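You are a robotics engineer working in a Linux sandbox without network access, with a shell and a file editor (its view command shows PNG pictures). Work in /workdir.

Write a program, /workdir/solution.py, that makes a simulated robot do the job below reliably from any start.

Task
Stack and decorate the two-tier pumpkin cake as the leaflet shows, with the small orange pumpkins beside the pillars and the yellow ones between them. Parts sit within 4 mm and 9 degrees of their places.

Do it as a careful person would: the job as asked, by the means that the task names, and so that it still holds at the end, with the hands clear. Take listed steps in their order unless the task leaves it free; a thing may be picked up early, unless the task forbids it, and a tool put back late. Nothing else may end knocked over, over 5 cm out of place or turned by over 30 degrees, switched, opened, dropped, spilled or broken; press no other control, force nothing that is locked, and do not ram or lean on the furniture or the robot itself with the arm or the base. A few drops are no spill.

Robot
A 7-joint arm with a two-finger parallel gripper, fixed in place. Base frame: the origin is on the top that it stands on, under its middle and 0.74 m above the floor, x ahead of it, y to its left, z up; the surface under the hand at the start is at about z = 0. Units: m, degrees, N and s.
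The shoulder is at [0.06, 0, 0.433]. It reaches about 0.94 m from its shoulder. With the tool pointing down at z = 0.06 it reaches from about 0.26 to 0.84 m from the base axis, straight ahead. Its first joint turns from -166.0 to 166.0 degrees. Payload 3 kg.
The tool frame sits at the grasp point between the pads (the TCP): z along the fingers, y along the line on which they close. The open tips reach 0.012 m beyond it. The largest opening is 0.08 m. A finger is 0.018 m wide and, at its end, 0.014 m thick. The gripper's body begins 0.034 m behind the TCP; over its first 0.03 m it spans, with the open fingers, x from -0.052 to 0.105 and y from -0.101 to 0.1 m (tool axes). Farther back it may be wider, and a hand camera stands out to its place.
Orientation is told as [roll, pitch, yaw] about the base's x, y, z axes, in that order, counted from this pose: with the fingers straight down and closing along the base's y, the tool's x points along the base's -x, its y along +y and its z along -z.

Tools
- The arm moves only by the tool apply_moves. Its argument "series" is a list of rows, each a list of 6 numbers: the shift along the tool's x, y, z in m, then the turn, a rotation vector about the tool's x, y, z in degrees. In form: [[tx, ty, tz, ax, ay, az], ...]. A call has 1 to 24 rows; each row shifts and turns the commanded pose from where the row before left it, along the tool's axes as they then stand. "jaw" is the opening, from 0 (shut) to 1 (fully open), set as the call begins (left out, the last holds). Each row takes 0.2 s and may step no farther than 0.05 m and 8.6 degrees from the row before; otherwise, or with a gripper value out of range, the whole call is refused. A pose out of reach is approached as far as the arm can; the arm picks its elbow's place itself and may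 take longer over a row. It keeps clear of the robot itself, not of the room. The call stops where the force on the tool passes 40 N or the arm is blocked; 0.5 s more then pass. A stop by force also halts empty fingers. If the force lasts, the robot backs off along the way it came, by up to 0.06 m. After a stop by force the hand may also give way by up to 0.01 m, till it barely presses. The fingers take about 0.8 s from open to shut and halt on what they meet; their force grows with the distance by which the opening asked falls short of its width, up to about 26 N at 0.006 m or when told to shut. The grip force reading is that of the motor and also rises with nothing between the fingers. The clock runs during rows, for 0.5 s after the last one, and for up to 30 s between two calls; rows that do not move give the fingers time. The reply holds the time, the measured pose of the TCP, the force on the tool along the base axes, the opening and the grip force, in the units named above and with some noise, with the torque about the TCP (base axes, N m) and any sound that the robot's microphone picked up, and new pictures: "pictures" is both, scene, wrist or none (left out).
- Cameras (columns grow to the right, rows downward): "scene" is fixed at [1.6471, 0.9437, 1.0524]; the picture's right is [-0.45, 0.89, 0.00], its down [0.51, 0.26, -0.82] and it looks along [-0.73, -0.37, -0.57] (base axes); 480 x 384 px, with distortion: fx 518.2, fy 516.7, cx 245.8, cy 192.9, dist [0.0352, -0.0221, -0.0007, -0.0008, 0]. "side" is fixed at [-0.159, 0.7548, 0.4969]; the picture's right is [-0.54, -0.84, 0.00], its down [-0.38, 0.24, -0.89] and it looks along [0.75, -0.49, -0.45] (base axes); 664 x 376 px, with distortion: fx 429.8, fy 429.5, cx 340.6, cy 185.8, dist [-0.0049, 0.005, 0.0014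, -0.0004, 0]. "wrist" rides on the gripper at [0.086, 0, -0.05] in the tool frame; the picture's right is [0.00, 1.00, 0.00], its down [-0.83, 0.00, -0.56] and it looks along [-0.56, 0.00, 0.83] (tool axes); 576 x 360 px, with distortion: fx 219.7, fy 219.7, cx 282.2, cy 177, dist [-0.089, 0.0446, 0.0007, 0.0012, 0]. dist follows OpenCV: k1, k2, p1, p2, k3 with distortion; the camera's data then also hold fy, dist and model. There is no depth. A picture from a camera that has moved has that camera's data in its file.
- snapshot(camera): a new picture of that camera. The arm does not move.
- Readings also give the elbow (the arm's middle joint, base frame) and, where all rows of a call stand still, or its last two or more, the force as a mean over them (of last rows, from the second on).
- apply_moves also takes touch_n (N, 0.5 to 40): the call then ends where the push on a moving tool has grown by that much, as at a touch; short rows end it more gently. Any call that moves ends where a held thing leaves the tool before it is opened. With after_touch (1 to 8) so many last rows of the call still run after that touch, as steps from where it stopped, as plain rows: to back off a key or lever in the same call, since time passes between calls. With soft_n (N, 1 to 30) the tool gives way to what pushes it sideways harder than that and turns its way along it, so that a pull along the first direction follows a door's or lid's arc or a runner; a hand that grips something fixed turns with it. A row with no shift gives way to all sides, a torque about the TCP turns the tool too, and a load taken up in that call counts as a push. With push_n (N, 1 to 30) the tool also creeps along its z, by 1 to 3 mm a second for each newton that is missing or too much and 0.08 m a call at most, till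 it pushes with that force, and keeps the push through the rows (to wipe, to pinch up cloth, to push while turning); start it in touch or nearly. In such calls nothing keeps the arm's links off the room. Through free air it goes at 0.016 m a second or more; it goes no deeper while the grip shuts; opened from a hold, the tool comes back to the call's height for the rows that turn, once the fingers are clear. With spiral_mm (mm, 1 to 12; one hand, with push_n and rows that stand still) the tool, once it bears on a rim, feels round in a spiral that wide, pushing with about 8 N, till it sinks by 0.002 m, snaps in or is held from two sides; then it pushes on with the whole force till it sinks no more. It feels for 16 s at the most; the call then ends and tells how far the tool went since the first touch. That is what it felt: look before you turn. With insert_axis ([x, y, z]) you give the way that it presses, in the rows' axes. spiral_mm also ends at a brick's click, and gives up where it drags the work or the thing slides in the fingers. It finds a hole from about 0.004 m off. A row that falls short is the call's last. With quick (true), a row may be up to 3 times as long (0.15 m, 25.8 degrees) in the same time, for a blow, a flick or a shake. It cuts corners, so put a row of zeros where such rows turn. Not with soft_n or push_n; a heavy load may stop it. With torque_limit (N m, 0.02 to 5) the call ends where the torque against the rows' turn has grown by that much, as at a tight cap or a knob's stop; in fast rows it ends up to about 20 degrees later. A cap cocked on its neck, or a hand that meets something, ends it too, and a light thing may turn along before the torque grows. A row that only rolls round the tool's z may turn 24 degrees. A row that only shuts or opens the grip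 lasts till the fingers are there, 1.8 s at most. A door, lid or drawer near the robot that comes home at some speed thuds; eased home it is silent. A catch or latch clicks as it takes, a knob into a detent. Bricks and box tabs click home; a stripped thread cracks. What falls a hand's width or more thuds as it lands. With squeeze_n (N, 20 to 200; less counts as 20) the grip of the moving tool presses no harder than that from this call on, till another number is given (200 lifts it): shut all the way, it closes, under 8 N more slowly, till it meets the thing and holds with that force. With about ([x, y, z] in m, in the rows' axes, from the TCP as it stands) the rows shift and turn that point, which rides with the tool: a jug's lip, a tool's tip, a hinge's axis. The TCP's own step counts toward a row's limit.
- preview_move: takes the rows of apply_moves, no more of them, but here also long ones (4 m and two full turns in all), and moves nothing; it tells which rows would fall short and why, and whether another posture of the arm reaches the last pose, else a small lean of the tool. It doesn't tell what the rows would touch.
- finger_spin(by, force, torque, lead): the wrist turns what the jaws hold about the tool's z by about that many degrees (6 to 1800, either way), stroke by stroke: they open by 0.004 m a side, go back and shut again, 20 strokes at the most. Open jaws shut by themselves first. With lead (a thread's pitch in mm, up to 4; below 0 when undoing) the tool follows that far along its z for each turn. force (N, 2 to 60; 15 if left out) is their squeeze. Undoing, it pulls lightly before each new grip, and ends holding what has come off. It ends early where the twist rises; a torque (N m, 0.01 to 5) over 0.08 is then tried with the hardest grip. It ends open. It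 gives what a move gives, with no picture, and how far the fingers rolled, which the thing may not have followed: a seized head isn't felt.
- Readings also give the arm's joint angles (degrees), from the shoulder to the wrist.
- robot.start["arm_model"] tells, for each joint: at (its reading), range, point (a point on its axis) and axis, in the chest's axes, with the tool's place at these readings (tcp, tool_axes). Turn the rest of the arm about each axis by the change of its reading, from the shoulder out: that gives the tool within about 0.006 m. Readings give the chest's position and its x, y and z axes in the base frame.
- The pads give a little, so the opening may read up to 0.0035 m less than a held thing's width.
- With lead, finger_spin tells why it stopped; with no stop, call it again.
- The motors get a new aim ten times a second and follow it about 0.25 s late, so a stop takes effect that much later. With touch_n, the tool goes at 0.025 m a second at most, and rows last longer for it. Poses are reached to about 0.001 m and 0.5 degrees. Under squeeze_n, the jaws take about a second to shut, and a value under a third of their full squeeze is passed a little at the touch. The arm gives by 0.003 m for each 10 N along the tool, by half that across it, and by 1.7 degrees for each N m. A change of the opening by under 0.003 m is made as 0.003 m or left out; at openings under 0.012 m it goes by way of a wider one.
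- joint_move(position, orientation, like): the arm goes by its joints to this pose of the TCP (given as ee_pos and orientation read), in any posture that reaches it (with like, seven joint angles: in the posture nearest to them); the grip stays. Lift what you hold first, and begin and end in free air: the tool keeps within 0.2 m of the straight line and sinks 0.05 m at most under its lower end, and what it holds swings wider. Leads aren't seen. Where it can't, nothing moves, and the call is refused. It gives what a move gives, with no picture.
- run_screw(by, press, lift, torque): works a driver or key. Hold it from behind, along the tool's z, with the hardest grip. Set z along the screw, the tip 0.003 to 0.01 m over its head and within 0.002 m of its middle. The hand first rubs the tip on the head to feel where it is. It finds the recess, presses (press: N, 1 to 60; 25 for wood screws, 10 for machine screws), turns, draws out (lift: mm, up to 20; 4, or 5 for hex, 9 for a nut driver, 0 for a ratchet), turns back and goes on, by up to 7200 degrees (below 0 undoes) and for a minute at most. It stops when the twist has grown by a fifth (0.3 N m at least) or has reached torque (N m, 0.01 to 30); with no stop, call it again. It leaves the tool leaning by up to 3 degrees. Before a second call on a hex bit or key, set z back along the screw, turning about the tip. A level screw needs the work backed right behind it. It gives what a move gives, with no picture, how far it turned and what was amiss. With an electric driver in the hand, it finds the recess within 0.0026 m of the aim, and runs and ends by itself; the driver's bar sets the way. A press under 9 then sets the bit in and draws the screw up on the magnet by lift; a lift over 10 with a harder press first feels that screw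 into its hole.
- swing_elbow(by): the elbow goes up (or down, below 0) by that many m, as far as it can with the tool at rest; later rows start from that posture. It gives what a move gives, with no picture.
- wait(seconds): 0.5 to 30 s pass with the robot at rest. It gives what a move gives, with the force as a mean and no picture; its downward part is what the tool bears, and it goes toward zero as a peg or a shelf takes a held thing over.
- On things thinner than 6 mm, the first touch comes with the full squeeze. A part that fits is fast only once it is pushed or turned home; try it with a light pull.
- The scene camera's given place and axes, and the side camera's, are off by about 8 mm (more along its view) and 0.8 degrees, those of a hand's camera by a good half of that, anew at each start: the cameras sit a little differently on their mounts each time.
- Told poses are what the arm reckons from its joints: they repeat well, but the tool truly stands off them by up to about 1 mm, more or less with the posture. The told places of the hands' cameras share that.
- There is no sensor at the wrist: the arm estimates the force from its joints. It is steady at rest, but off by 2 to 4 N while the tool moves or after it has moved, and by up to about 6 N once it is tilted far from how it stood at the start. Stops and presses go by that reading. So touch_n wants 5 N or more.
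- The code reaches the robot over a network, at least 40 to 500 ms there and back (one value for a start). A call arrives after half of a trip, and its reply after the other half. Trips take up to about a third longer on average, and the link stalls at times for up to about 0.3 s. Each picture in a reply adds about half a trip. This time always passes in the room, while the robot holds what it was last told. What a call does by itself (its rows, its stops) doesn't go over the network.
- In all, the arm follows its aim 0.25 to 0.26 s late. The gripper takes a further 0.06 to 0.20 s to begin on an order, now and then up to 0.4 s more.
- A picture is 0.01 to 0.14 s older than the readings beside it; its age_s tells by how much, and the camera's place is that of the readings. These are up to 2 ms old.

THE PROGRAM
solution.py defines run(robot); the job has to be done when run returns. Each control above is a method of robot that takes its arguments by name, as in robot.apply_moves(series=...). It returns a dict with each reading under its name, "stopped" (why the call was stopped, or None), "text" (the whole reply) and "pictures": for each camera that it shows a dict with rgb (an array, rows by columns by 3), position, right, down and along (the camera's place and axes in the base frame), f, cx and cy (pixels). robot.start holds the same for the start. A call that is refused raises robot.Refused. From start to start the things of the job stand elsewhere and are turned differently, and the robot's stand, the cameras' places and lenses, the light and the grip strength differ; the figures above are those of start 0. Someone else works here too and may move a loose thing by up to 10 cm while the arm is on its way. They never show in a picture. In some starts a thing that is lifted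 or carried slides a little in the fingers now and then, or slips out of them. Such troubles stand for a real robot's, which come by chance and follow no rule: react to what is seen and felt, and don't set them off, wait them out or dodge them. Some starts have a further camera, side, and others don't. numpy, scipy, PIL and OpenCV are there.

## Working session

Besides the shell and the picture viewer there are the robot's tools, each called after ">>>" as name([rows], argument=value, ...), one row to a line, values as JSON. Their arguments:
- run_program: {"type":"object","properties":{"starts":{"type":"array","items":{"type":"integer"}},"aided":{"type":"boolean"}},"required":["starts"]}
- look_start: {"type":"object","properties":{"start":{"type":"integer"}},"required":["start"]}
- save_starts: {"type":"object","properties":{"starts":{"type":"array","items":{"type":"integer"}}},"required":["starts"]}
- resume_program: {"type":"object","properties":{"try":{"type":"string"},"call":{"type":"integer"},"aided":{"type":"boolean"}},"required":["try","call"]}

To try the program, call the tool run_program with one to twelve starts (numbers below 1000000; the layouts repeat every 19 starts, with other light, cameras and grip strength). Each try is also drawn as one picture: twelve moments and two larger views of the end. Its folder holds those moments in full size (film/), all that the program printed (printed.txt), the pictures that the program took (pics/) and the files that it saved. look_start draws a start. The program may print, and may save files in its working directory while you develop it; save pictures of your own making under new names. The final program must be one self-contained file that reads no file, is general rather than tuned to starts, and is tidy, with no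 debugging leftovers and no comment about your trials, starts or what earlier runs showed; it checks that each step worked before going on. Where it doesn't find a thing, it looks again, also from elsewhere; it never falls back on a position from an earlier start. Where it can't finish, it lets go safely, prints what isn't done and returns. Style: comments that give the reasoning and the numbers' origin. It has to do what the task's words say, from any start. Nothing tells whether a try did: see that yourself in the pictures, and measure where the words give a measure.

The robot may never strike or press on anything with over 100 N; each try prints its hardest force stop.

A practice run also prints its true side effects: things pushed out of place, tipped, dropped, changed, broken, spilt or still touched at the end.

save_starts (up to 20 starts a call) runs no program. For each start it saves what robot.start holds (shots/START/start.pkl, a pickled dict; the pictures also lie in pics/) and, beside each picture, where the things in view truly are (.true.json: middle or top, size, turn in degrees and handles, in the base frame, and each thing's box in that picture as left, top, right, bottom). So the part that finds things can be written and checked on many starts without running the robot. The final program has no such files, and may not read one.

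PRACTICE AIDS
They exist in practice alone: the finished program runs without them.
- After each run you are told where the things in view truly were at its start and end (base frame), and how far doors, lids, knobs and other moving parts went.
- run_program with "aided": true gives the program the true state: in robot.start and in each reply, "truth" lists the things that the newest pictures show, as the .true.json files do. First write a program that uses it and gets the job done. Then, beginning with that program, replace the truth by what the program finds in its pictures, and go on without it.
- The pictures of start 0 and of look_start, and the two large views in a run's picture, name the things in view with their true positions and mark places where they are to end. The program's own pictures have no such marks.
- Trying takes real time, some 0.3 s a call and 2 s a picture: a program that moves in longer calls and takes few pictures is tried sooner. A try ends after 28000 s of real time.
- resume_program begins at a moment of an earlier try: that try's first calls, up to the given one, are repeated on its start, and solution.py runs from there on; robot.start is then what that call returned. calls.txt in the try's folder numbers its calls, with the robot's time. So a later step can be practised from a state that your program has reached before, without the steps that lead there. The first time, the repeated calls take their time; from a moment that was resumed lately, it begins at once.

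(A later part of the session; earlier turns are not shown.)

```bash
cd /workdir; ls; wc -l src/* dev/*.py; cat src/p1_arm.py
```

```text
dev
pics
runs
shots
solution.py
src
start0
   34 src/p0_kit.py
  187 src/p1_arm.py
  175 src/p2_plan.py
  152 src/p4_job.py
   47 dev/ba.py
  548 dev/base.py
   24 dev/body.py
   10 dev/e.py
   16 dev/e0.py
   28 dev/flat.py
  182 dev/job_truth.py
   13 dev/lay.py
  149 dev/lib0.py
    8 dev/mont.py
   14 dev/offl.py
   12 dev/ov.py
   32 dev/plan0.py
   16 dev/reach.py
   24 dev/rect.py
   12 dev/show.py
   15 dev/sq.py
   26 dev/t.py
   32 dev/tier_t.py
 1756 total
"""Stacks and decorates the two-tier pumpkin cake, in the leaflet's order.

Lengths are in m, angles in degrees, forces in N; places are in the base frame, table at z = 0.
Sizes of the kit and of the hand are fixed; every place is found anew in the pictures.
"""
import itertools
from collections import namedtuple

import cv2
import numpy as np
from scipy.ndimage import gaussian_filter1d, map_coordinates
from scipy.optimize import least_squares
from scipy.spatial.transform import Rotation

UP = np.array([0.0, 0.0, 1.0])
FINGERS_DOWN = np.diag([-1.0, 1.0, -1.0])   # the tool's axes at orientation [0, 0, 0]
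FULL_OPENING = 0.08


class Trouble(Exception):
    """A step did not work; the caller looks again and retries, or gives up."""


# ---------------------------------------------------------------------------------- geometry

def heading(azimuth):
    return np.array([np.cos(np.radians(azimuth)), np.sin(np.radians(azimuth)), 0.0])


def azimuth_of(v):
    return np.degrees(np.arctan2(v[1], v[0]))


def wrap(angle, period=360.0):
    return (angle + period / 2) % period - period / 2


def at_height(point, z):
    return np.array([point[0], point[1], z])


def apart(a, b):
    """Distance seen from above."""
    return np.hypot(a[0] - b[0], a[1] - b[1])


def unit(v):
    return v / np.linalg.norm(v, axis=-1, keepdims=True)


def turned(axis, angle):
    return Rotation.from_euler(axis, angle, degrees=True).as_matrix()


def leaning(yaw, lean):
    """Tool axes with level jaws and the fingers tipped by `lean` from straight down toward `yaw`."""
    return turned('z', yaw) @ turned('y', -lean) @ FINGERS_DOWN


def sideways(azimuth, pitch):
    """Tool axes with one finger above the other, coming from `azimuth`, `pitch` below level."""
    out, s, c = heading(azimuth), np.sin(np.radians(pitch)), np.cos(np.radians(pitch))
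    y, z = c * UP - s * out, -c * out - s * UP
    return np.stack([np.cross(y, z), y, z], axis=1)


# --------------------------------------------------------------------------------------- arm

class Kinematics:
    """The arm as robot.start describes it; used to pick postures and to check their paths."""

    def __init__(self, start):
        model, axes = start['arm_model'], np.array(start['chest axes']).T
        origin = np.array(start['chest position'])
        self.q0 = np.array(model['at'])
        self.low, self.high = np.array(model['range']).T
        self.points = np.array(model['point']) @ axes.T + origin
        self.axes = unit(np.array(model['axis']) @ axes.T)
        self.tcp = axes @ model['tcp'] + origin
        self.tool = Rotation.from_matrix(axes @ np.array(model['tool_axes']).T).as_matrix()

    def forward(self, q):
        """The tool's place and axes, and each joint's point and axis."""
        turns = Rotation.from_rotvec(self.axes * np.radians(q - self.q0)[:, None]).as_matrix()
        R, shift = np.eye(3), np.zeros(3)
        points, axes = np.empty((7, 3)), np.empty((7, 3))
        for i in range(7):
            points[i], axes[i] = R @ self.points[i] + shift, R @ self.axes[i]
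            R = R @ turns[i]
            shift = points[i] - R @ self.points[i]
        return R @ self.tcp + shift, R @ self.tool, points, axes

    def inverse(self, p, R, seed):
        """Damped least squares; the spare joint keeps the elbow up and the joints off their ends."""
        q = np.array(seed, float)
        for i in range(60):
            place, tool, points, axes = self.forward(q)
            error = np.r_[p - place, 0.3 * Rotation.from_matrix(R @ tool.T).as_rotvec()]
            if i > 14 and np.linalg.norm(error) < 2e-4:
                return q
            jacobian = np.vstack([np.cross(axes, place - points).T, 0.3 * axes.T])
            inverse = jacobian.T @ np.linalg.inv(jacobian @ jacobian.T + 1e-4 * np.eye(6))
            wish = 0.5 * (np.exp((self.low - q) / 8) - np.exp((q - self.high) / 8))
            wish[2] -= 0.8 * np.radians(q[2])
            change = inverse @ error + (i < 14) * (wish - inverse @ (jacobian @ wish))
            change *= min(1.0, 0.3 / (np.abs(change).max() + 1e-9))
            q = np.clip(q + np.degrees(change), self.low + 1, self.high - 1)
        return None

    def seeds(self, p, R):
        """First guesses: the arm turned toward the point, the wrist straight or bent either way."""
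        toward = azimuth_of(p - self.points[0])
        if abs(R[2, 1]) > 0.7:
            return [np.array([toward + 15, 45, 0, 100, -70, 80, -125])]
        roll = (toward - azimuth_of(R[:, 1]) + 90 + 225) % 360 - 225
        return [np.array([toward, 20, 0, 125, 0, 45, roll])]

    def margin(self, q):
        return min((q - self.low).min(), (self.high - q).min())


class Arm:
    """The robot's calls, with poses in the base frame."""

    def __init__(self, robot):
        self.robot, self.reply = robot, robot.start
        self.aim = self.p, self.R       # the commanded pose, from which the rows count
        self.trim = np.zeros(3)         # what has to be added to an aim for the tool to get there

    p = property(lambda self: np.array(self.reply['ee_pos']))
    R = property(lambda self: turned('xyz', self.reply['orientation']) @ FINGERS_DOWN)
    q = property(lambda self: np.array(self.reply['joint angles']))
    force = property(lambda self: np.array(self.reply['contact_force']))
    width = property(lambda self: self.reply['grip_width'])
    squeeze = property(lambda self: self.reply['grip_force'])

    def _rows(self, p, R, step, turn):
        p0, R0 = self.aim
        spin = Rotation.from_matrix(R0.T @ R).as_rotvec()
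        count = max(1, int(np.ceil(max(np.linalg.norm(p - p0) / step,
                                       np.degrees(np.linalg.norm(spin)) / turn))))
        frames = [R0 @ Rotation.from_rotvec(spin * i / count).as_matrix() for i in range(count)]
        return [np.r_[frame.T @ (p - p0) / count, np.degrees(spin) / count].tolist() for frame in frames]

    def move(self, p, R, step=0.02, turn=6.0, rest=0, **options):
        """Goes straight to the pose, `step` per 0.2 s; returns why it was stopped, or None."""
        rows = self._rows(p + self.trim, R, step, turn) + [[0.0] * 6] * rest
        for first in range(0, len(rows), 24):
            self.reply = self.robot.apply_moves(series=rows[first:first + 24], **options)
            if self.reply['stopped']:
                self.aim, self.trim = (self.p, self.R), np.zeros(3)
                return self.reply['stopped']
        self.aim = p + self.trim, R
        return None

    def align(self, p, R, point=np.zeros(3)):
        """Goes to the pose and takes out what `point` (tool axes) is still off by, if over 0.4 mm."""
        stopped = self.move(p, R, step=0.006)
        for _ in range(2):
            error = p + R @ point - (self.p + self.R @ point)
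            if stopped or np.linalg.norm(error) < 0.0004:
                break
            self.trim = self.trim + np.clip(error, -0.005, 0.005)
            stopped = self.move(p, R)
        return stopped

    def swing(self, p, R, q):
        """Goes by the joints to the pose, in the posture nearest to q."""
        angles = Rotation.from_matrix(R @ FINGERS_DOWN).as_euler('xyz', degrees=True)
        self.reply = self.robot.joint_move(position=p.tolist(), orientation=angles.tolist(), like=q.tolist())
        self.aim = (self.p, self.R) if self.reply['stopped'] else (p, R)
        self.trim = np.zeros(3)
        return self.reply['stopped']

    def stay(self, rows=1, **options):
        self.reply = self.robot.apply_moves(series=[[0.0] * 6] * rows, **options)
        if self.reply['stopped']:
            self.aim, self.trim = (self.p, self.R), np.zeros(3)

    def jaws(self, opening):
        self.stay(3, jaw=float(np.clip(opening / FULL_OPENING, 0, 1)))

    def picture(self):
        """A still row first: a picture is up to 0.14 s older than the pose that comes with it."""
        self.stay(pictures='wrist')
        return self.reply['pictures']['wrist']
```

```bash
cd /workdir; cat src/p0_kit.py src/p2_plan.py
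```

```text
# ----------------------------------------------------------------------------------- the kit

BOARD_TOP = 0.012
CAKE_TOP, CAKE_RADIUS = 0.078, 0.103                  # the large tier, with its piped edge
PILLAR_RING, PUMPKIN_RING = 0.045, 0.081              # the circles that its holes lie on
PILLAR_HOLE, PICK_HOLE, PILLAR_MOUTH, STICK_HOLE = 0.0082, 0.0029, 0.005, 0.0045    # radii
PILLAR_TOP = 0.127
PEDESTAL_TOP, PEDESTAL_RADIUS = 0.052, 0.03
PLATE_RADIUS, PLATE_THICKNESS, PEG_LENGTH = 0.068, 0.004, 0.012
TIER_RADIUS, TIER_HEIGHT = 0.047, 0.054               # the small tier, from the plate's underside
TIER_TOP = PILLAR_TOP + TIER_HEIGHT

# A part that stands upright in a holder and goes upright into a hole. foot, top, holder (its rim)
# and grip (the TCP) are heights while it is in the holder; `sunk` is how deep it goes into its hole.
# The grip is as high as still holds well, so that the finger tips stay off the icing. Leans: pillars
# stand at the edge of the reach, so the fingers point outward; for pumpkins the hand leans away
# from the pillars and the camera looks down on the hole; the stick stands close under the robot's
# plate and is taken almost from the side, with the pads' front half (`short`).
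Kind = namedtuple('Kind', 'name radius foot top holder grip short sunk opening leans')
PILLAR = Kind('pillar', 0.008, 0.012, 0.127, 0.027, 0.118, 0.0, 0.066, 0.036, (15, 25, 35))
ORANGE = Kind('orange pumpkin', 0.0125, 0.014, 0.058, 0.034, 0.0505, 0.0, 0.020, 0.040, (-15, -22))
YELLOW = ORANGE._replace(name='yellow pumpkin')
LARGE = Kind('large pumpkin', 0.022, 0.014, 0.068, 0.034, 0.056, 0.0, 0.020, 0.060, (-15, -25, -35))
STICK = Kind('cinnamon stick', 0.004, 0.012, 0.052, 0.027, 0.0435, 0.004, 0.014, 0.020, (-40, -48, -55, -62))

# A hole in the large tier: the part that it takes, its circle and its azimuth from a pillar's hole.
Place = namedtuple('Place', 'kind ring angle')
PLACES = [Place(kind, ring, angle + offset)
          for kind, ring, offset in ((PILLAR, PILLAR_RING, 0), (ORANGE, PUMPKIN_RING, 0), (YELLOW, PUMPKIN_RING, 60))
          for angle in (0, 120, 240)]

Disc = namedtuple('Disc', 'middle yaw')     # a tier; yaw is the azimuth of a pillar's hole or of a peg


# ---------------------------------------------------------------------------- keeping clear

def shell(low, high, radius=0.0, pitch=0.012):
    """Balls (x, y, z, radius) over the faces of a box."""
    ticks = [np.linspace(a, b, int(np.ceil((b - a) / pitch)) + 1) for a, b in zip(low, high)]
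    grid = np.stack(np.meshgrid(*ticks), axis=-1).reshape(-1, 3)
    grid = grid[(np.isclose(grid, low) | np.isclose(grid, high)).any(axis=1)]
    return np.c_[grid, np.full(len(grid), radius)]


# The hand in the tool's axes, from the robot's data and its pictures.
HAND = np.vstack([
    shell([-0.012, -0.092, -0.094], [0.012, 0.092, -0.046], 0.010, 0.016),      # body, front
    shell([-0.020, -0.092, -0.094], [0.020, 0.092, -0.070], 0.011, 0.020),      # body, back
    shell([-0.048, -0.016, -0.075], [-0.030, 0.016, -0.039], 0.004, 0.018),     # box opposite the camera
    shell([0.030, -0.004, -0.076], [0.074, 0.004, -0.054], 0.005),              # camera's bracket
    shell([0.076, -0.013, -0.078], [0.104, 0.013, -0.042], 0.004, 0.014),       # camera
    [[0, 0, z, 0.047] for z in (-0.125, -0.15, -0.18, -0.21, -0.245)],          # flange and wrist
    [[-0.035, -0.035, -0.127, 0.026], [-0.05, -0.05, -0.125, 0.026]],           # the wrist's bump
    [[0, y, -0.112, 0.012] for y in (0.05, 0.07, 0.09)]])                       # cable
FINGER = np.vstack([shell([-0.008, 0.001, -0.006], [0.008, 0.013, 0.011], 0.001, 0.006),
                    shell([-0.0085, 0.009, -0.018], [0.0085, 0.017, -0.012], 0.002, 0.009),
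                    shell([-0.0085, 0.012, -0.034], [0.0085, 0.024, -0.025], 0.002, 0.009)])

# The black plate that carries the robot overhangs the table; its post stands at the back left.
STAND = (np.array([-0.022, 0.0475, 0.0845]), np.eye(3), np.array([0.168, 0.1675, 0.0155]))
STAND_POST = (-0.15, 0.17, 0.04, 0.0, 1.0)


def hand_balls(opening):
    finger = FINGER + [0, opening / 2, 0, 0]
    return np.vstack([HAND, finger, finger * [1, -1, 1, 1]])


def posed(balls, p, R):
    return np.c_[balls[:, :3] @ R.T + p, balls[:, 3]]


def forearm_balls(points, axes):
    """The wrist joints, the plate along the forearm's side and the forearm."""
    wrist, along, side = points[4], axes[4], axes[5]
    balls = [(0, 0, 0.055), (0, 0.04, 0.056), (0, 0.078, 0.055), (0.05, 0.09, 0.04), (0.1, 0.08, 0.04),
             (0.15, 0.06, 0.045), (0.19, 0.02, 0.06), (0.24, 0, 0.06), (0.3, 0, 0.06)]
    return np.array([[*(wrist - back * along + out * side), r] for back, out, r in balls]
                    + [[*(wrist + 0.045 * unit(points[6] - wrist)), 0.055]])


class Obstacles:
    """Upright drums (x, y, radius, bottom, top) and boxes (middle, axes, half sizes) over a floor."""

    def __init__(self, drums=(), boxes=(), floor=0.0):
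        self.drums = np.array([STAND_POST, *drums], float)
        self.boxes, self.floor = [STAND, *boxes], floor

    def gap(self, balls):
        x, y, z, r = balls.T[:, :, None]
        cx, cy, radius, bottom, top = self.drums.T
        side, above = np.hypot(x - cx, y - cy) - radius, np.maximum(z - top, bottom - z)
        gaps = [(np.hypot(side.clip(0), above.clip(0)) + np.maximum(side, above).clip(None, 0) - r).min(),
                (z - r).min() - self.floor]
        for middle, axes, half in self.boxes:
            out = np.abs((balls[:, :3] - middle) @ axes) - half
            gaps.append((np.linalg.norm(out.clip(0), axis=1) + out.max(axis=1).clip(None, 0) - r[:, 0]).min())
        return min(gaps)


# One way of doing something: the tool's poses on it and the balls that ride with the tool at each.
Way = namedtuple('Way', 'cost poses balls note q', defaults=(None, None))


class Planner:
    """Chooses among ways by their room to spare, and finds joint paths between them."""

    AMPLE = 0.012       # more room than this is no better: places are known to a few mm

    def __init__(self, arm):
        self.arm, self.kin = arm, Kinematics(arm.robot.start)

    def sound(self, q):
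        """The room behind the robot is unseen, so the elbow stays over the base or ahead of it."""
        return q is not None and self.kin.margin(q) > 4 and q[1] > -10 and abs(q[2]) < 35

    def posture(self, p, R, seed=None):
        for start in self.kin.seeds(p, R) if seed is None else [seed]:
            q = self.kin.inverse(p, R, start)
            if self.sound(q):
                return q
        return None

    def arm_gap(self, q, obstacles):
        return obstacles.gap(forearm_balls(*self.kin.forward(q)[2:]))

    def best(self, ways, obstacles, least=0.001):
        """The cheapest way in reach, with its first posture; None if there is none."""
        ranked = []
        for way in ways:
            gap = self.AMPLE
            for (p, R), balls in zip(way.poses, way.balls):
                gap = min(gap, obstacles.gap(posed(balls, p, R)))
                if gap < least:
                    break
            else:
                ranked.append(way._replace(cost=way.cost + 2 * (1 - gap / self.AMPLE) ** 2))
        best = None
        for way in sorted(ranked, key=lambda w: w.cost):
            if best and way.cost >= best.cost:
                break
            postures = []
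            for p, R in way.poses:
                q = self.posture(p, R, postures[-1] if postures else None)
                if q is None or self.arm_gap(q, obstacles) < least + 0.003:
                    break
                postures.append(q)
            else:
                cramped = max(0.0, 1 - min(map(self.kin.margin, postures)) / 20)
                room = min(self.arm_gap(q, obstacles) for q in postures)
                cost = (way.cost + 0.5 * cramped ** 2 + 2 * max(0.0, 1 - room / (2 * self.AMPLE)) ** 2
                        + np.abs(postures[0] - self.arm.q).max() / 1500 + abs(postures[0][2]) / 150
                        + max(0.0, 20 - min(abs(q[5]) for q in postures)) / 100)
                if not best or cost < best.cost:
                    best = way._replace(cost=cost, q=postures[0])
        return best

    def gap_at(self, q, balls, obstacles):
        p, R, points, axes = self.kin.forward(q)
        return obstacles.gap(np.vstack([posed(balls, p, R), forearm_balls(points, axes)]))

    def leg_is_free(self, qa, qb, balls, obstacles):
        """Joints move evenly; 20 mm of room is asked for, or nearly as much as the ends have."""
        need = min(0.02, min(self.gap_at(q, balls, obstacles) for q in (qa, qb)) - 0.002)
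        steps = np.linspace(qa, qb, int(np.abs(qb - qa).max() / 3) + 6)
        return all(self.gap_at(q, balls, obstacles) >= need for q in steps[1:-1])

    def route(self, p, R, q, balls, obstacles):
        """Stops on the way to a pose: direct if free, else over ever higher points above both ends."""
        arm = self.arm

        def raised(place, tool, posture, z):
            if z < place[2] + 0.01:
                return []
            for out in (0.0, 0.05, 0.1, -0.05):
                via = at_height(place + out * heading(azimuth_of(place)), z)
                lifted = self.posture(via, tool, posture)
                if lifted is not None and self.gap_at(lifted, balls, obstacles) > 0.015:
                    return [(via, tool, lifted)]
            return []

        top = max(arm.p[2], p[2])
        for z in (0.0, top, top + 0.04, top + 0.08, top + 0.13, top + 0.19):
            stops = raised(arm.p, arm.R, arm.q, z) + raised(p, R, q, z) + [(p, R, q)]
            postures = [arm.q] + [stop[2] for stop in stops]
            if all(self.leg_is_free(a, b, balls, obstacles) for a, b in zip(postures, postures[1:])):
                return stops
        raise Trouble('no free path for the arm')

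    def swing(self, p, R, q, splits=2):
        """A joint move that the robot refuses as too wide is made in halves."""
        try:
            return self.arm.swing(p, R, q)
        except self.arm.robot.Refused as refusal:
            if not splits:
                raise Trouble(f'the arm refused a move ({refusal})')
        half = (self.arm.q + q) / 2
        return self.swing(*self.kin.forward(half)[:2], half, splits - 1) or self.swing(p, R, q, splits - 1)

    def travel(self, way, obstacles, balls=None):
        """Goes to the way's first pose; returns why it was stopped, or None."""
        balls = way.balls[0] if balls is None else balls
        for p, R, q in self.route(*way.poses[0], way.q, balls, obstacles):
            stopped = self.swing(p, R, q)
            if stopped:
                return stopped
        return None
```

```bash
cd /workdir; cat src/p4_job.py
```

```text
# ----------------------------------------------------------------------------------- the job

CAMERA = np.array([0.087, 0.0, -0.05])      # in the tool's axes

Grip = namedtuple('Grip', 'kind tip axis')  # a held part's lower end and its axis, in the tool's axes


def part_balls(grip):
    kind = grip.kind
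    if kind in (PILLAR, STICK):
        stations = [(h, kind.radius) for h in np.linspace(kind.radius, kind.top - kind.foot - kind.radius, 12)]
    else:
        stations = [(0.002, 0.002), (0.01, 0.002), ((kind.holder + kind.top) / 2 - kind.foot, kind.radius)]
    return np.array([[*(grip.tip + h * grip.axis), r] for h, r in stations])


def sight_balls(target):
    """Points on the line from the camera to `target` (tool axes), which must not be hidden."""
    way = CAMERA - target
    lengths = np.arange(0.02, np.linalg.norm(way), 0.01)
    return np.c_[target + lengths[:, None] * unit(way), np.zeros(len(lengths))]


def way_out(R):
    """Straight up; backward along the fingers where they lie nearly level under something."""
    return UP if R[2, 2] < -0.8 else -R[:, 2]


class Table:
    """Where the things are, as last seen."""

    def __init__(self):
        self.cake = self.tier = self.leaflet = None
        self.waiting = []       # (kind, place) of the parts in their holders
        self.holders = []       # (kind, place) of the emptied holders
        self.filled = set()     # the PLACES that are done
        self.stacked = []       # (name, place, radius, top) of the tier and what stands on it

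    def hole(self, place):
        return at_height(self.cake.middle + place.ring * heading(self.cake.yaw + place.angle), CAKE_TOP)

    def obstacles(self, skip=None, sink=0.0, floor=BOARD_TOP):
        """`skip`: a place whose things are left out. `sink` lowers what a part is to be set into."""
        drums = [(*p[:2], kind.radius, 0, kind.top) for kind, p in self.waiting]
        drums += [(*p[:2], 0.012 if kind is PILLAR else 0.009, 0, kind.holder) for kind, p in self.holders]
        if self.tier and not self.stacked:
            drums += [(*self.tier.middle[:2], PLATE_RADIUS, 0, PEDESTAL_TOP + PLATE_THICKNESS),
                      (*self.tier.middle[:2], TIER_RADIUS, 0, PEDESTAL_TOP + TIER_HEIGHT)]
        drums = [d for d in drums if skip is None or apart(d, skip) > 0.02]
        if self.cake:
            drums.append((*self.cake.middle[:2], CAKE_RADIUS, 0, CAKE_TOP - sink))
            drums += [(*self.hole(p)[:2], p.kind.radius, 0, CAKE_TOP - p.kind.sunk + p.kind.top - p.kind.foot)
                      for p in self.filled]
        if self.stacked:
            drums.append((*self.stacked[0][1][:2], PLATE_RADIUS, 0, PILLAR_TOP + PLATE_THICKNESS))
            drums += [(*p[:2], radius, 0, top - sink) for _, p, radius, top in self.stacked]
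        return Obstacles(drums, [self.leaflet] if self.leaflet else [], floor)


def pick_ways(kind, spot, lean):
    """Look from 6 cm back, slide in along the fingers, lift clear of the holder, and leave."""
    spread, shut = hand_balls(kind.opening), hand_balls(2 * kind.radius)
    for yaw in range(0, 360, 15 if kind is not STICK else 6):
        R = leaning(yaw, lean)
        fingers = R[:, 2]
        grasp = at_height(spot, kind.grip) - kind.short * fingers
        grip = Grip(kind, R.T @ (at_height(spot, kind.foot) - grasp), R.T @ UP)
        lifted = grasp + (kind.holder - kind.foot + 0.002) * UP
        sight = sight_balls(R.T @ (at_height(spot, kind.top) - grasp) + [0, 0, 0.06])
        poses = [grasp - 0.06 * fingers, grasp - 0.025 * fingers, grasp, lifted, lifted + 0.05 * way_out(R)]
        balls = [np.vstack([spread, sight]), spread, spread, shut, np.vstack([shut, part_balls(grip)])]
        yield Way(0.1 * kind.leans.index(lean), [(p, R) for p in poses], balls, (spot, grip))


def set_ways(grip, hole, favoured=None):
    """Look from 35 mm out, come over the hole, sink the part, open; the part's axis is upright."""
    kind = grip.kind
    lean = np.degrees(np.arctan2(-grip.axis[0], -grip.axis[2]))
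    holding, spread = np.vstack([hand_balls(2 * kind.radius), part_balls(grip)]), hand_balls(kind.opening - 0.004)
    for yaw in range(0, 360, 10):
        R = leaning(yaw, lean)
        over = hole - R @ grip.tip
        look = over + 0.008 * UP + 0.03 * way_out(R)
        poses = [look, over + 0.008 * UP, over - kind.sunk * UP]
        balls = [np.vstack([holding, sight_balls(R.T @ (hole - look))]), holding, spread]
        cost = 0.0 if favoured is None else abs(wrap(yaw - favoured)) / 600
        yield Way(cost, [(p, R) for p in poses], balls, None)


# The small tier is wider than the jaws open and its plate is too thin to carry it in a pinch, so it
# is taken as a sandwich: one finger under the plate, the other on the icing. The hand is 0.2 m tall
# this way round and can only get under the plate pitched by 29 degrees; the lower finger then tips
# the tier on its pedestal till both are nearly parallel. Each stage is (distance of the lower pad's
# heel from the tier's axis, its height, the hand's pitch); the tip stops 2 mm short of the pedestal.
SCOOP = [(0.088, 0.063, 34), (0.068, 0.050, 31), (0.050, 0.050, 29), (0.050, 0.052, 27.5),
         (0.050, 0.0595, 21), (0.050, 0.063, 19)]
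LIFT = [(0.006, 15), (0.03, 14), (0.13, 14)]    # (rise, pitch) with the tier in the grip
# The cake springs back from a fifth of its height, where it pushes with about 8 N. This opening
# gets there in one go; a wider one lets it slide out, a much narrower one dents it.
SANDWICH = 0.041
SET_PITCH = 15      # the least at which the hand's lower end clears the large tier


def scoop_pose(middle, azimuth, reach, height, pitch):
    R = sideways(azimuth, pitch)
    return at_height(middle + reach * heading(azimuth), height) + R @ [0, FULL_OPENING / 2, 0.005], R


def tier_balls(middle):
    """The held tier, given the middle of its plate's underside in the tool's axes."""
    rim = [[np.cos(a), 0, np.sin(a)] for a in np.radians(np.arange(0, 360, 15))]
    return np.vstack([np.c_[middle + radius * np.array(rim) + [0, rise, 0], np.full(len(rim), ball)]
                      for radius, rise, ball in ((0.064, 0, 0.004), (0.042, -0.006, 0.006), (0.03, 0.028, 0.018))])


def scoop_ways(tier):
    """From any side that leaves the lower finger room beside the pegs, and later the pillars."""
    spread = hand_balls(FULL_OPENING)
    holding = np.vstack([hand_balls(SANDWICH), tier_balls(np.array([0, -0.023, 0.047]))])
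    for azimuth in tier.yaw + np.arange(0, 360, 2):
        offset = wrap(azimuth - tier.yaw, 120)
        if abs(offset) < 23:
            continue
        poses = [scoop_pose(tier.middle, azimuth, *stage) for stage in SCOOP]
        poses.insert(0, (poses[0][0] + 0.1 * UP, poses[0][1]))
        poses += [(poses[-1][0] + rise * UP, sideways(azimuth, pitch)) for rise, pitch in LIFT]
        balls = [spread] * (len(poses) - len(LIFT)) + [holding] * len(LIFT)
        yield Way(max(0, 34 - abs(offset)) / 15, poses, balls, azimuth)



HeldTier = namedtuple('HeldTier', 'middle offset')  # plate's middle (tool axes); hand's azimuth from a peg
# (rise, shift toward the hand) of the far peg over its pillar's mouth: the tilted peg points 3 mm
# back at its tip, so it comes down on that slant. Then the open lower finger draws out and sinks,
# which lets the near pegs down into their pillars, and leaves under the plate.
LOWER = [(0.07, 0.0), (0.018, -0.0025), (0.008, -0.002), (0.002, -0.0005)]
LEAVE = [(0.0, 0.0115), (-0.008, 0.0235), (-0.008, 0.06)]


def stack_ways(held, cake):
    """The tier comes down tilted, far peg first; any of the three pillars may take that peg."""
    holding, spread = np.vstack([hand_balls(SANDWICH), tier_balls(held.middle)]), hand_balls(FULL_OPENING)
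    far = wrap(held.offset - 180, 120) + 180
    peg = held.middle + PILLAR_RING * np.array([np.sin(np.radians(far)), 0, -np.cos(np.radians(far))])
    for pillar in cake.yaw + np.array([0, 120, 240]):
        azimuth = pillar + far
        R = sideways(azimuth, SET_PITCH)
        seated = at_height(cake.middle + PILLAR_RING * heading(pillar), PILLAR_TOP) - R @ peg
        poses = [(seated + rise * UP + shift * heading(azimuth), R) for rise, shift in LOWER + LEAVE]
        balls = [holding] + [hand_balls(SANDWICH)] * (len(LOWER) - 1) + [spread] * len(LEAVE)
        yield Way(0.0, poses, balls, azimuth)
```

```bash
cd /workdir; cat dev/job_truth.py; cat dev/e0.py dev/e.py
```

```text
import pickle
class Job:
    def __init__(self, robot):
        self.arm = Arm(robot); self.planner = Planner(self.arm); self.table = Table(); self.n = 0; self.first = {}
        self.truth = {}
        self.note(robot.start['truth'])
    def note(self, truth):
        self.now = truth
        for t in truth:
            if t['name'] in ('large cake tier','small cake tier','cake leaflet','tier board','decoration board','large sugar pumpkin','cinnamon stick'):
                old = self.truth.get(t['name'])
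                if old and (np.abs(np.array(old['centre'])-t['centre']).max()>0.0015 or abs(wrap(old['yaw']-t['yaw']))>1.5):
                    print('   CHANGE', t['name'], old['centre'], old['yaw'], '->', t['centre'], t['yaw'], t['tilt'], 't', self.arm.reply['clock'])
                self.truth[t['name']] = t
    def look(self, tag, **extra):
        pic = self.arm.picture(); self.note(self.arm.reply['truth'])
        d = dict(pic); del d['rgb']; d.update(ee_pos=self.arm.p, R=self.arm.R, truth=self.now, w=self.arm.width, tag=tag, **extra)
        d['png'] = cv2.imencode('.png', pic['rgb'])[1]
        pickle.dump(d, open(f's{self.n:03d}_{tag}.pkl', 'wb')); self.n += 1
    def scene(self):
        self.note(self.arm.robot.snapshot(camera='scene')['truth'])
    def update(self):
        w, t = self.table, self.truth
        if 'large cake tier' in t:
            C = t['large cake tier']; w.cake = Disc(at_height(C['centre'], 0), wrap(C['yaw'] - 150))
        if 'small cake tier' in t and not w.stacked:
            T = t['small cake tier']; w.tier = Disc(at_height(T['centre'], 0), wrap(T['yaw'] - 150))
        if 'cake leaflet' in t:
            c, yaw = t['cake leaflet']['centre'], t['cake leaflet']['yaw']
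        else:
            c, yaw = w.cake.middle + 0.28 * heading(w.cake.yaw - 120), w.cake.yaw + 150
        R=turned('z',yaw)@turned('x',-30.5); f=np.array([c[0],c[1],0.133])+turned('z',yaw)@[0,-0.018,0]
        w.leaflet = (f+R@[0,0.03,0],R,np.array([0.21,0.03,0.154]))
    NAMES = {'pillar':'cake pillar','orange pumpkin':'small sugar pumpkin','yellow pumpkin':'small sugar pumpkin','large pumpkin':'large sugar pumpkin','cinnamon stick':'cinnamon stick'}
    def nearest(self, kind, p):
        c = [t for t in self.now if t['name'] == self.NAMES[kind.name]]
        return min(c, key=lambda t: np.linalg.norm(np.array(t['centre']) - p)) if c else None
    def view(self, target, dist, yaws, leans, tag):
        ways = []
        for i, yaw in enumerate(yaws):
            for lean in leans:
                R = leaning(yaw, lean); p = target - R @ (CAMERA + dist * np.array([-0.64, 0, 0.768]))
                ways.append(Way(0.05 * i, [(p, R)], [hand_balls(self.arm.width)], None))
        ob = self.table.obstacles(); way = self.planner.best(ways, ob, 0.01)
        if way is None: print('no view', tag); return
        self.planner.travel(way, ob); self.look(tag)
    def parts(self):
        w = self.table
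        for kind in (PILLAR, ORANGE, LARGE, STICK):
            for t in self.now:
                if t['name'] == self.NAMES[kind.name] and abs(t['foot_top_z'][1] - kind.top) < 0.003 and apart(t['centre'], w.cake.middle) > 0.12:
                    if all(apart(p, t['centre']) > 0.02 for _, p in w.waiting): w.waiting.append((kind, at_height(t['centre'], 0)))
    def survey(self, first=True):
        w = self.table; self.scene()
        if 'large cake tier' not in self.truth: self.truth['large cake tier'] = dict(centre=[0.474, -0.184, 0.039], yaw=135)
        self.update(); w.waiting = []; self.parts()
        az = azimuth_of(w.cake.middle); cy = w.cake.yaw - 30
        if first:
            self.view(at_height(w.cake.middle, 0.05), 0.42, [cy - 90, cy - 60, cy], [-15], 'high'); self.update()
            for d, lean in ((-70, -10), (70, -10), (0, 0), (0, -45)):
                self.view(at_height(w.cake.middle, CAKE_TOP), 0.21, [az + d], [lean], 'calib')
        deco = np.mean([p for k, p in w.waiting if k is not PILLAR], axis=0)
        self.view(at_height(deco, 0.04), 0.27, [azimuth_of(deco), azimuth_of(deco) + 60, 180, 150], [-30, -45], 'deco'); self.parts()
        if not w.stacked:
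            b = at_height(w.tier.middle + 0.06 * heading(w.tier.yaw + 60), 0.07)
            self.view(b, 0.27, [azimuth_of(b)], [-15], 'board'); self.parts()
        self.update()
        # colours from the layout
        small = [i for i, (k, p) in enumerate(w.waiting) if k is ORANGE]
        if len(small) == 6:
            yaw = self.truth['large sugar pumpkin']['yaw'] - 180; m = np.mean([w.waiting[i][1] for i in small], axis=0)
            for i in small:
                v = w.waiting[i][1] - m; a, b = v @ heading(yaw), v @ heading(yaw + 90)
                if (abs(a) < 0.03) == (b > 0): w.waiting[i] = (YELLOW, w.waiting[i][1])
    def pick(self, kind):
        w, arm = self.table, self.arm
        for _ in range(3):
            best = None
            for k, spot in w.waiting:
                if k is kind or (kind in (ORANGE, YELLOW) and k in (ORANGE, YELLOW) and not any(x is kind for x, _ in w.waiting)):
                    way = self.planner.best([x for l in kind.leans for x in pick_ways(kind, spot, l)], w.obstacles(skip=spot))
                    if way and (best is None or way.cost < best.cost): best = way
                    if best and best.cost < 0.2: break
            if best is None: raise Trouble('no pick ' + kind.name)
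            spot, grip = best.note
            arm.jaws(kind.opening)
            st = self.planner.travel(best, w.obstacles())
            self.look('prepick', kind=kind.name, spot=spot)
            t = self.nearest(kind, at_height(spot, 0.04))
            if t is None or apart(t['centre'], spot) > 0.004 or t['tilt'] > 5:
                print('   MOVED', kind.name, spot, t and (t['centre'], t['tilt'], t['yaw'])); self.survey(False); continue
            break
        R = best.poses[0][1]
        st = st or arm.move(*best.poses[1]) or arm.move(*best.poses[2], step=0.008)
        arm.jaws(0); wd = arm.width
        self.look('shut', kind=kind.name, tip=grip.tip, axis=grip.axis)
        st = st or arm.move(*best.poses[3], step=0.006) or arm.move(*best.poses[4])
        w.waiting = [x for x in w.waiting if x[1] is not spot]; w.holders.append((kind, spot))
        self.look('lifted', kind=kind.name, tip=grip.tip, axis=grip.axis)
        print('pick', kind.name, np.round(best.q).astype(int), 'w', wd, arm.width, arm.squeeze, st, self.hand(grip), 't', arm.reply['clock'])
        return grip
    def hand(self, grip):
        k = grip.kind; m = self.arm.p + self.arm.R @ (grip.tip + grip.axis * (k.top - k.foot) / 2); t = self.nearest(k, m)
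        if t is None: return None
        self.err = self.arm.R.T @ (t['centre'] - m)
        return np.round(self.err * 1e3, 1).tolist(), t['tilt']
    def set_in(self, grip, place):
        w, arm, kind = self.table, self.arm, grip.kind
        def hole():
            if place.ring: return w.hole(place)
            t = self.truth['small cake tier' if kind is LARGE else 'large sugar pumpkin']; return at_height(t['centre'], TIER_TOP if kind is LARGE else t['foot_top_z'][1])
        for _ in range(3):
            h = hole(); way = self.planner.best(set_ways(grip, h), w.obstacles(sink=0.03))
            if way is None: raise Trouble('no set')
            st = self.planner.travel(way, w.obstacles())
            self.look('preset', kind=kind.name, tip=grip.tip, axis=grip.axis, hole=h); self.update()
            if apart(hole(), h) < 0.004: break
        print(' set', np.round(way.q).astype(int), st, 'w', arm.width, self.hand(grip))
        if arm.width < kind.radius: raise Trouble('lost')
        R = way.poses[0][1]; over = hole() - R @ grip.tip
        arm.align(over + 0.008 * UP, R, grip.tip)
        self.look('over', kind=kind.name, tip=grip.tip, axis=grip.axis, hole=h); print('   over', self.hand(grip))
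        if np.linalg.norm(self.err) > 0.002: over = over - R @ self.err; arm.move(over + 0.008 * UP, R)
        for dx, dy in ((0, 0), (2, 0), (-2, 0), (0, 2), (0, -2)):
            o = over + R @ [0, dy / 1e3, 0] + np.cross(R[:, 1], UP) * dx / 1e3
            arm.move(o + 0.002 * UP, R, step=0.004, rest=2); f0 = arm.force[2]; z0 = arm.p[2] - o[2] - 0.002; out = []; ok = True
            for d in (0.001, 0.0022, 0.0036, 0.0055, 0.008):
                arm.move(o - d * UP, R, rest=2); f, lag = arm.force[2] - f0, arm.p[2] - o[2] + d - z0; out.append(f'{f:.1f}/{lag*1e3:.1f}')
                if f > 3.2 or lag > 0.0015: ok = False; break
            print('   probe', dx, dy, out)
            if ok: break
            self.look('miss', kind=kind.name, tip=grip.tip, axis=grip.axis, hole=h); arm.move(o + 0.004 * UP, R)
        else: raise Trouble('no hole')
        st = arm.move(o - (kind.sunk - 0.001) * UP, R, step=0.005, touch_n=6, rest=2); print('   sunk', st, np.round(arm.force - [0, 0, f0], 1), round((arm.p[2] - o[2]) * 1e3, 1))
        arm.jaws(kind.opening - 0.004 * (kind is not STICK))
        arm.move(arm.aim[0] - 0.03 * R[:, 2], R, step=0.01); arm.move(arm.aim[0] + 0.03 * UP, R)
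        self.look('done', kind=kind.name, hole=h)
        t = self.nearest(kind, h); print('   done', t and (np.round((t['centre'] - hole())[:2] * 1e3, 1), t['foot_top_z'], t['tilt']), 't', arm.reply['clock'])
        if place.ring: w.filled.add(place)
        else: w.stacked.append((kind.name, h, kind.radius, h[2] - kind.sunk + kind.top - kind.foot))
    def tier(self):
        w, arm = self.table, self.arm
        arm.jaws(0.08)
        for _ in range(3):
            tier = w.tier; way = self.planner.best(scoop_ways(tier), w.obstacles(skip=tier.middle, floor=-0.01), 0.0005)
            if way is None: raise Trouble('no scoop')
            st = self.planner.travel(way, w.obstacles()); self.look('pretier'); self.update()
            if apart(tier.middle, w.tier.middle) < 0.002: break
        print('tier', way.note, np.round(way.q).astype(int), st)
        P = way.poses
        st = arm.move(*P[1]); self.look('tier1'); st = st or arm.align(*P[1]) or arm.move(*P[2], step=0.004) or arm.move(*P[3], step=0.004)
        for p in P[4:7]: st = st or arm.move(*p, step=0.002, turn=1)
        print('  ', st, arm.force); arm.jaws(SANDWICH); print('   shut', arm.width, arm.squeeze)
        st = arm.move(*P[7], step=0.002, turn=1.5) or arm.move(*P[8], step=0.005) or arm.move(*P[9], step=0.01)
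        def held():
            t = self.truth['small cake tier']; c = arm.R.T @ (t['centre'] - arm.p); print('   held', np.round(c * 1e3, 1), t['yaw'], t['tilt'], arm.width, arm.squeeze, st)
            c[1] = -arm.width / 2 - 0.0008
            return HeldTier(c, wrap(azimuth_of(-arm.R[:, 2]) - t['yaw'] - 210, 120))
        self.look('tierup'); h = held(); w.tier = None; w.holders.append((PILLAR, tier.middle))
        way = self.planner.best(stack_ways(h, w.cake), w.obstacles())
        if way is None: raise Trouble('no stack')
        st = self.planner.travel(way, w.obstacles()); self.look('tierover'); self.update(); h = held()
        way = min(stack_ways(h, w.cake), key=lambda x: abs(wrap(x.note - way.note))); P = way.poses
        arm.move(*P[1], step=0.01); self.look('tierlow'); held()
        arm.move(*P[2], step=0.002); arm.move(*P[3], step=0.002); print('   ', arm.force)
        arm.jaws(0.08); arm.move(*P[4], step=0.003); arm.move(*P[5], step=0.003); arm.move(*P[6], step=0.006)
        self.look('tierdone'); t = self.truth['small cake tier']; print('   done', np.round((t['centre'] - w.cake.middle) * 1e3), t['yaw'], t['tilt'])
        w.stacked.append(('tier', at_height(t['centre'], 0), TIER_RADIUS, TIER_TOP))
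        arm.move(arm.aim[0] + 0.03 * heading(way.note) + 0.08 * UP, arm.aim[1])
    def run(self):
        self.survey()
        for place in PLACES: self.set_in(self.pick(place.kind), place)
        self.tier()
        for kind in (LARGE, STICK): self.set_in(self.pick(kind), Place(kind, 0, 0))
        self.view(at_height(self.table.cake.middle, 0.13), 0.3, [0, 30, -30, 60], [0], 'final')

def run(robot):
    job = Job(robot)
    try: job.run()
    except Trouble as e:
        print('TROUBLE', e); job.scene(); print([(t['name'], t['centre'], t['tilt']) for t in job.now])
def tr(robot,name='small cake tier'):
    for c in ('wrist','scene'):
        r=robot.snapshot(camera=c); o=[t for t in r['truth'] if t['name']==name]
        if o: return o[0]
def setup(robot):
    arm=Arm(robot); t=tr(robot); T=at_height(t['centre'],0); az=azimuth_of(-arm.R[:,2]); e=heading(az)
    def rep(tag):
        t=tr(robot); d=t['centre']-T; print(tag,'along %.0f side %.0f z %.0f'%(-d@e*1e3,d@heading(az+90)*1e3,d[2]*1e3),t['tilt'],t['yaw'],'h',t['size'][2],arm.force,arm.width,arm.squeeze,np.round(arm.R.T@(t['centre']-arm.p)*1e3,1))
    return arm,T,az,e,rep,(lambda *s: scoop_pose(T,az,*s))
def vpush(arm,T,az,S):
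    pl=Planner(arm); e=heading(az); p0,R0=arm.aim; q0=arm.q
    arm.move(p0+0.12*UP,R0); q1=arm.q
    R=leaning(az if abs(wrap(az-azimuth_of(T)))<100 else az+180,0); z=0.076*UP; p=T-0.04*e+z
    pl.swing(p+0.12*UP,R,pl.posture(p+0.12*UP,R)); arm.move(p+0.04*UP,R); arm.move(p,R,step=0.008)
    arm.move(T+(S-0.0325)*e+z,R,step=0.003); arm.move(T+(S-0.038)*e+z,R); arm.move(p+0.12*UP,R)
    pl.swing(p0+0.12*UP+0.006*e,R0,q1)
def course(robot,w,n=14,**kw):
    r=robot.apply_moves(series=[[0,0,0,0,0,0.001]],jaw=w/0.08,**kw); t0=r['clock']; out=[f"{r['grip_width']*1e3:.1f}/{r['grip_force']}"]
    for i in range(n):
        r=robot.apply_moves(series=[[0,0,0,0,0,0.001]])
        out.append(f"{r['clock']-t0:.1f}:{r['grip_width']*1e3:.1f}/{r['grip_force']}")
    print(w,' '.join(out))
def run(robot):
    arm,T,az,e,rep,S=setup(robot); rep('tip')
    for w in (0.058,0.050,0.058,0.048,0.058,0.046,0.058,0.044,0.058,0.042): course(robot,w,1 if w>0.055 else 3)
    arm.jaws(0.058); rep('end')
```

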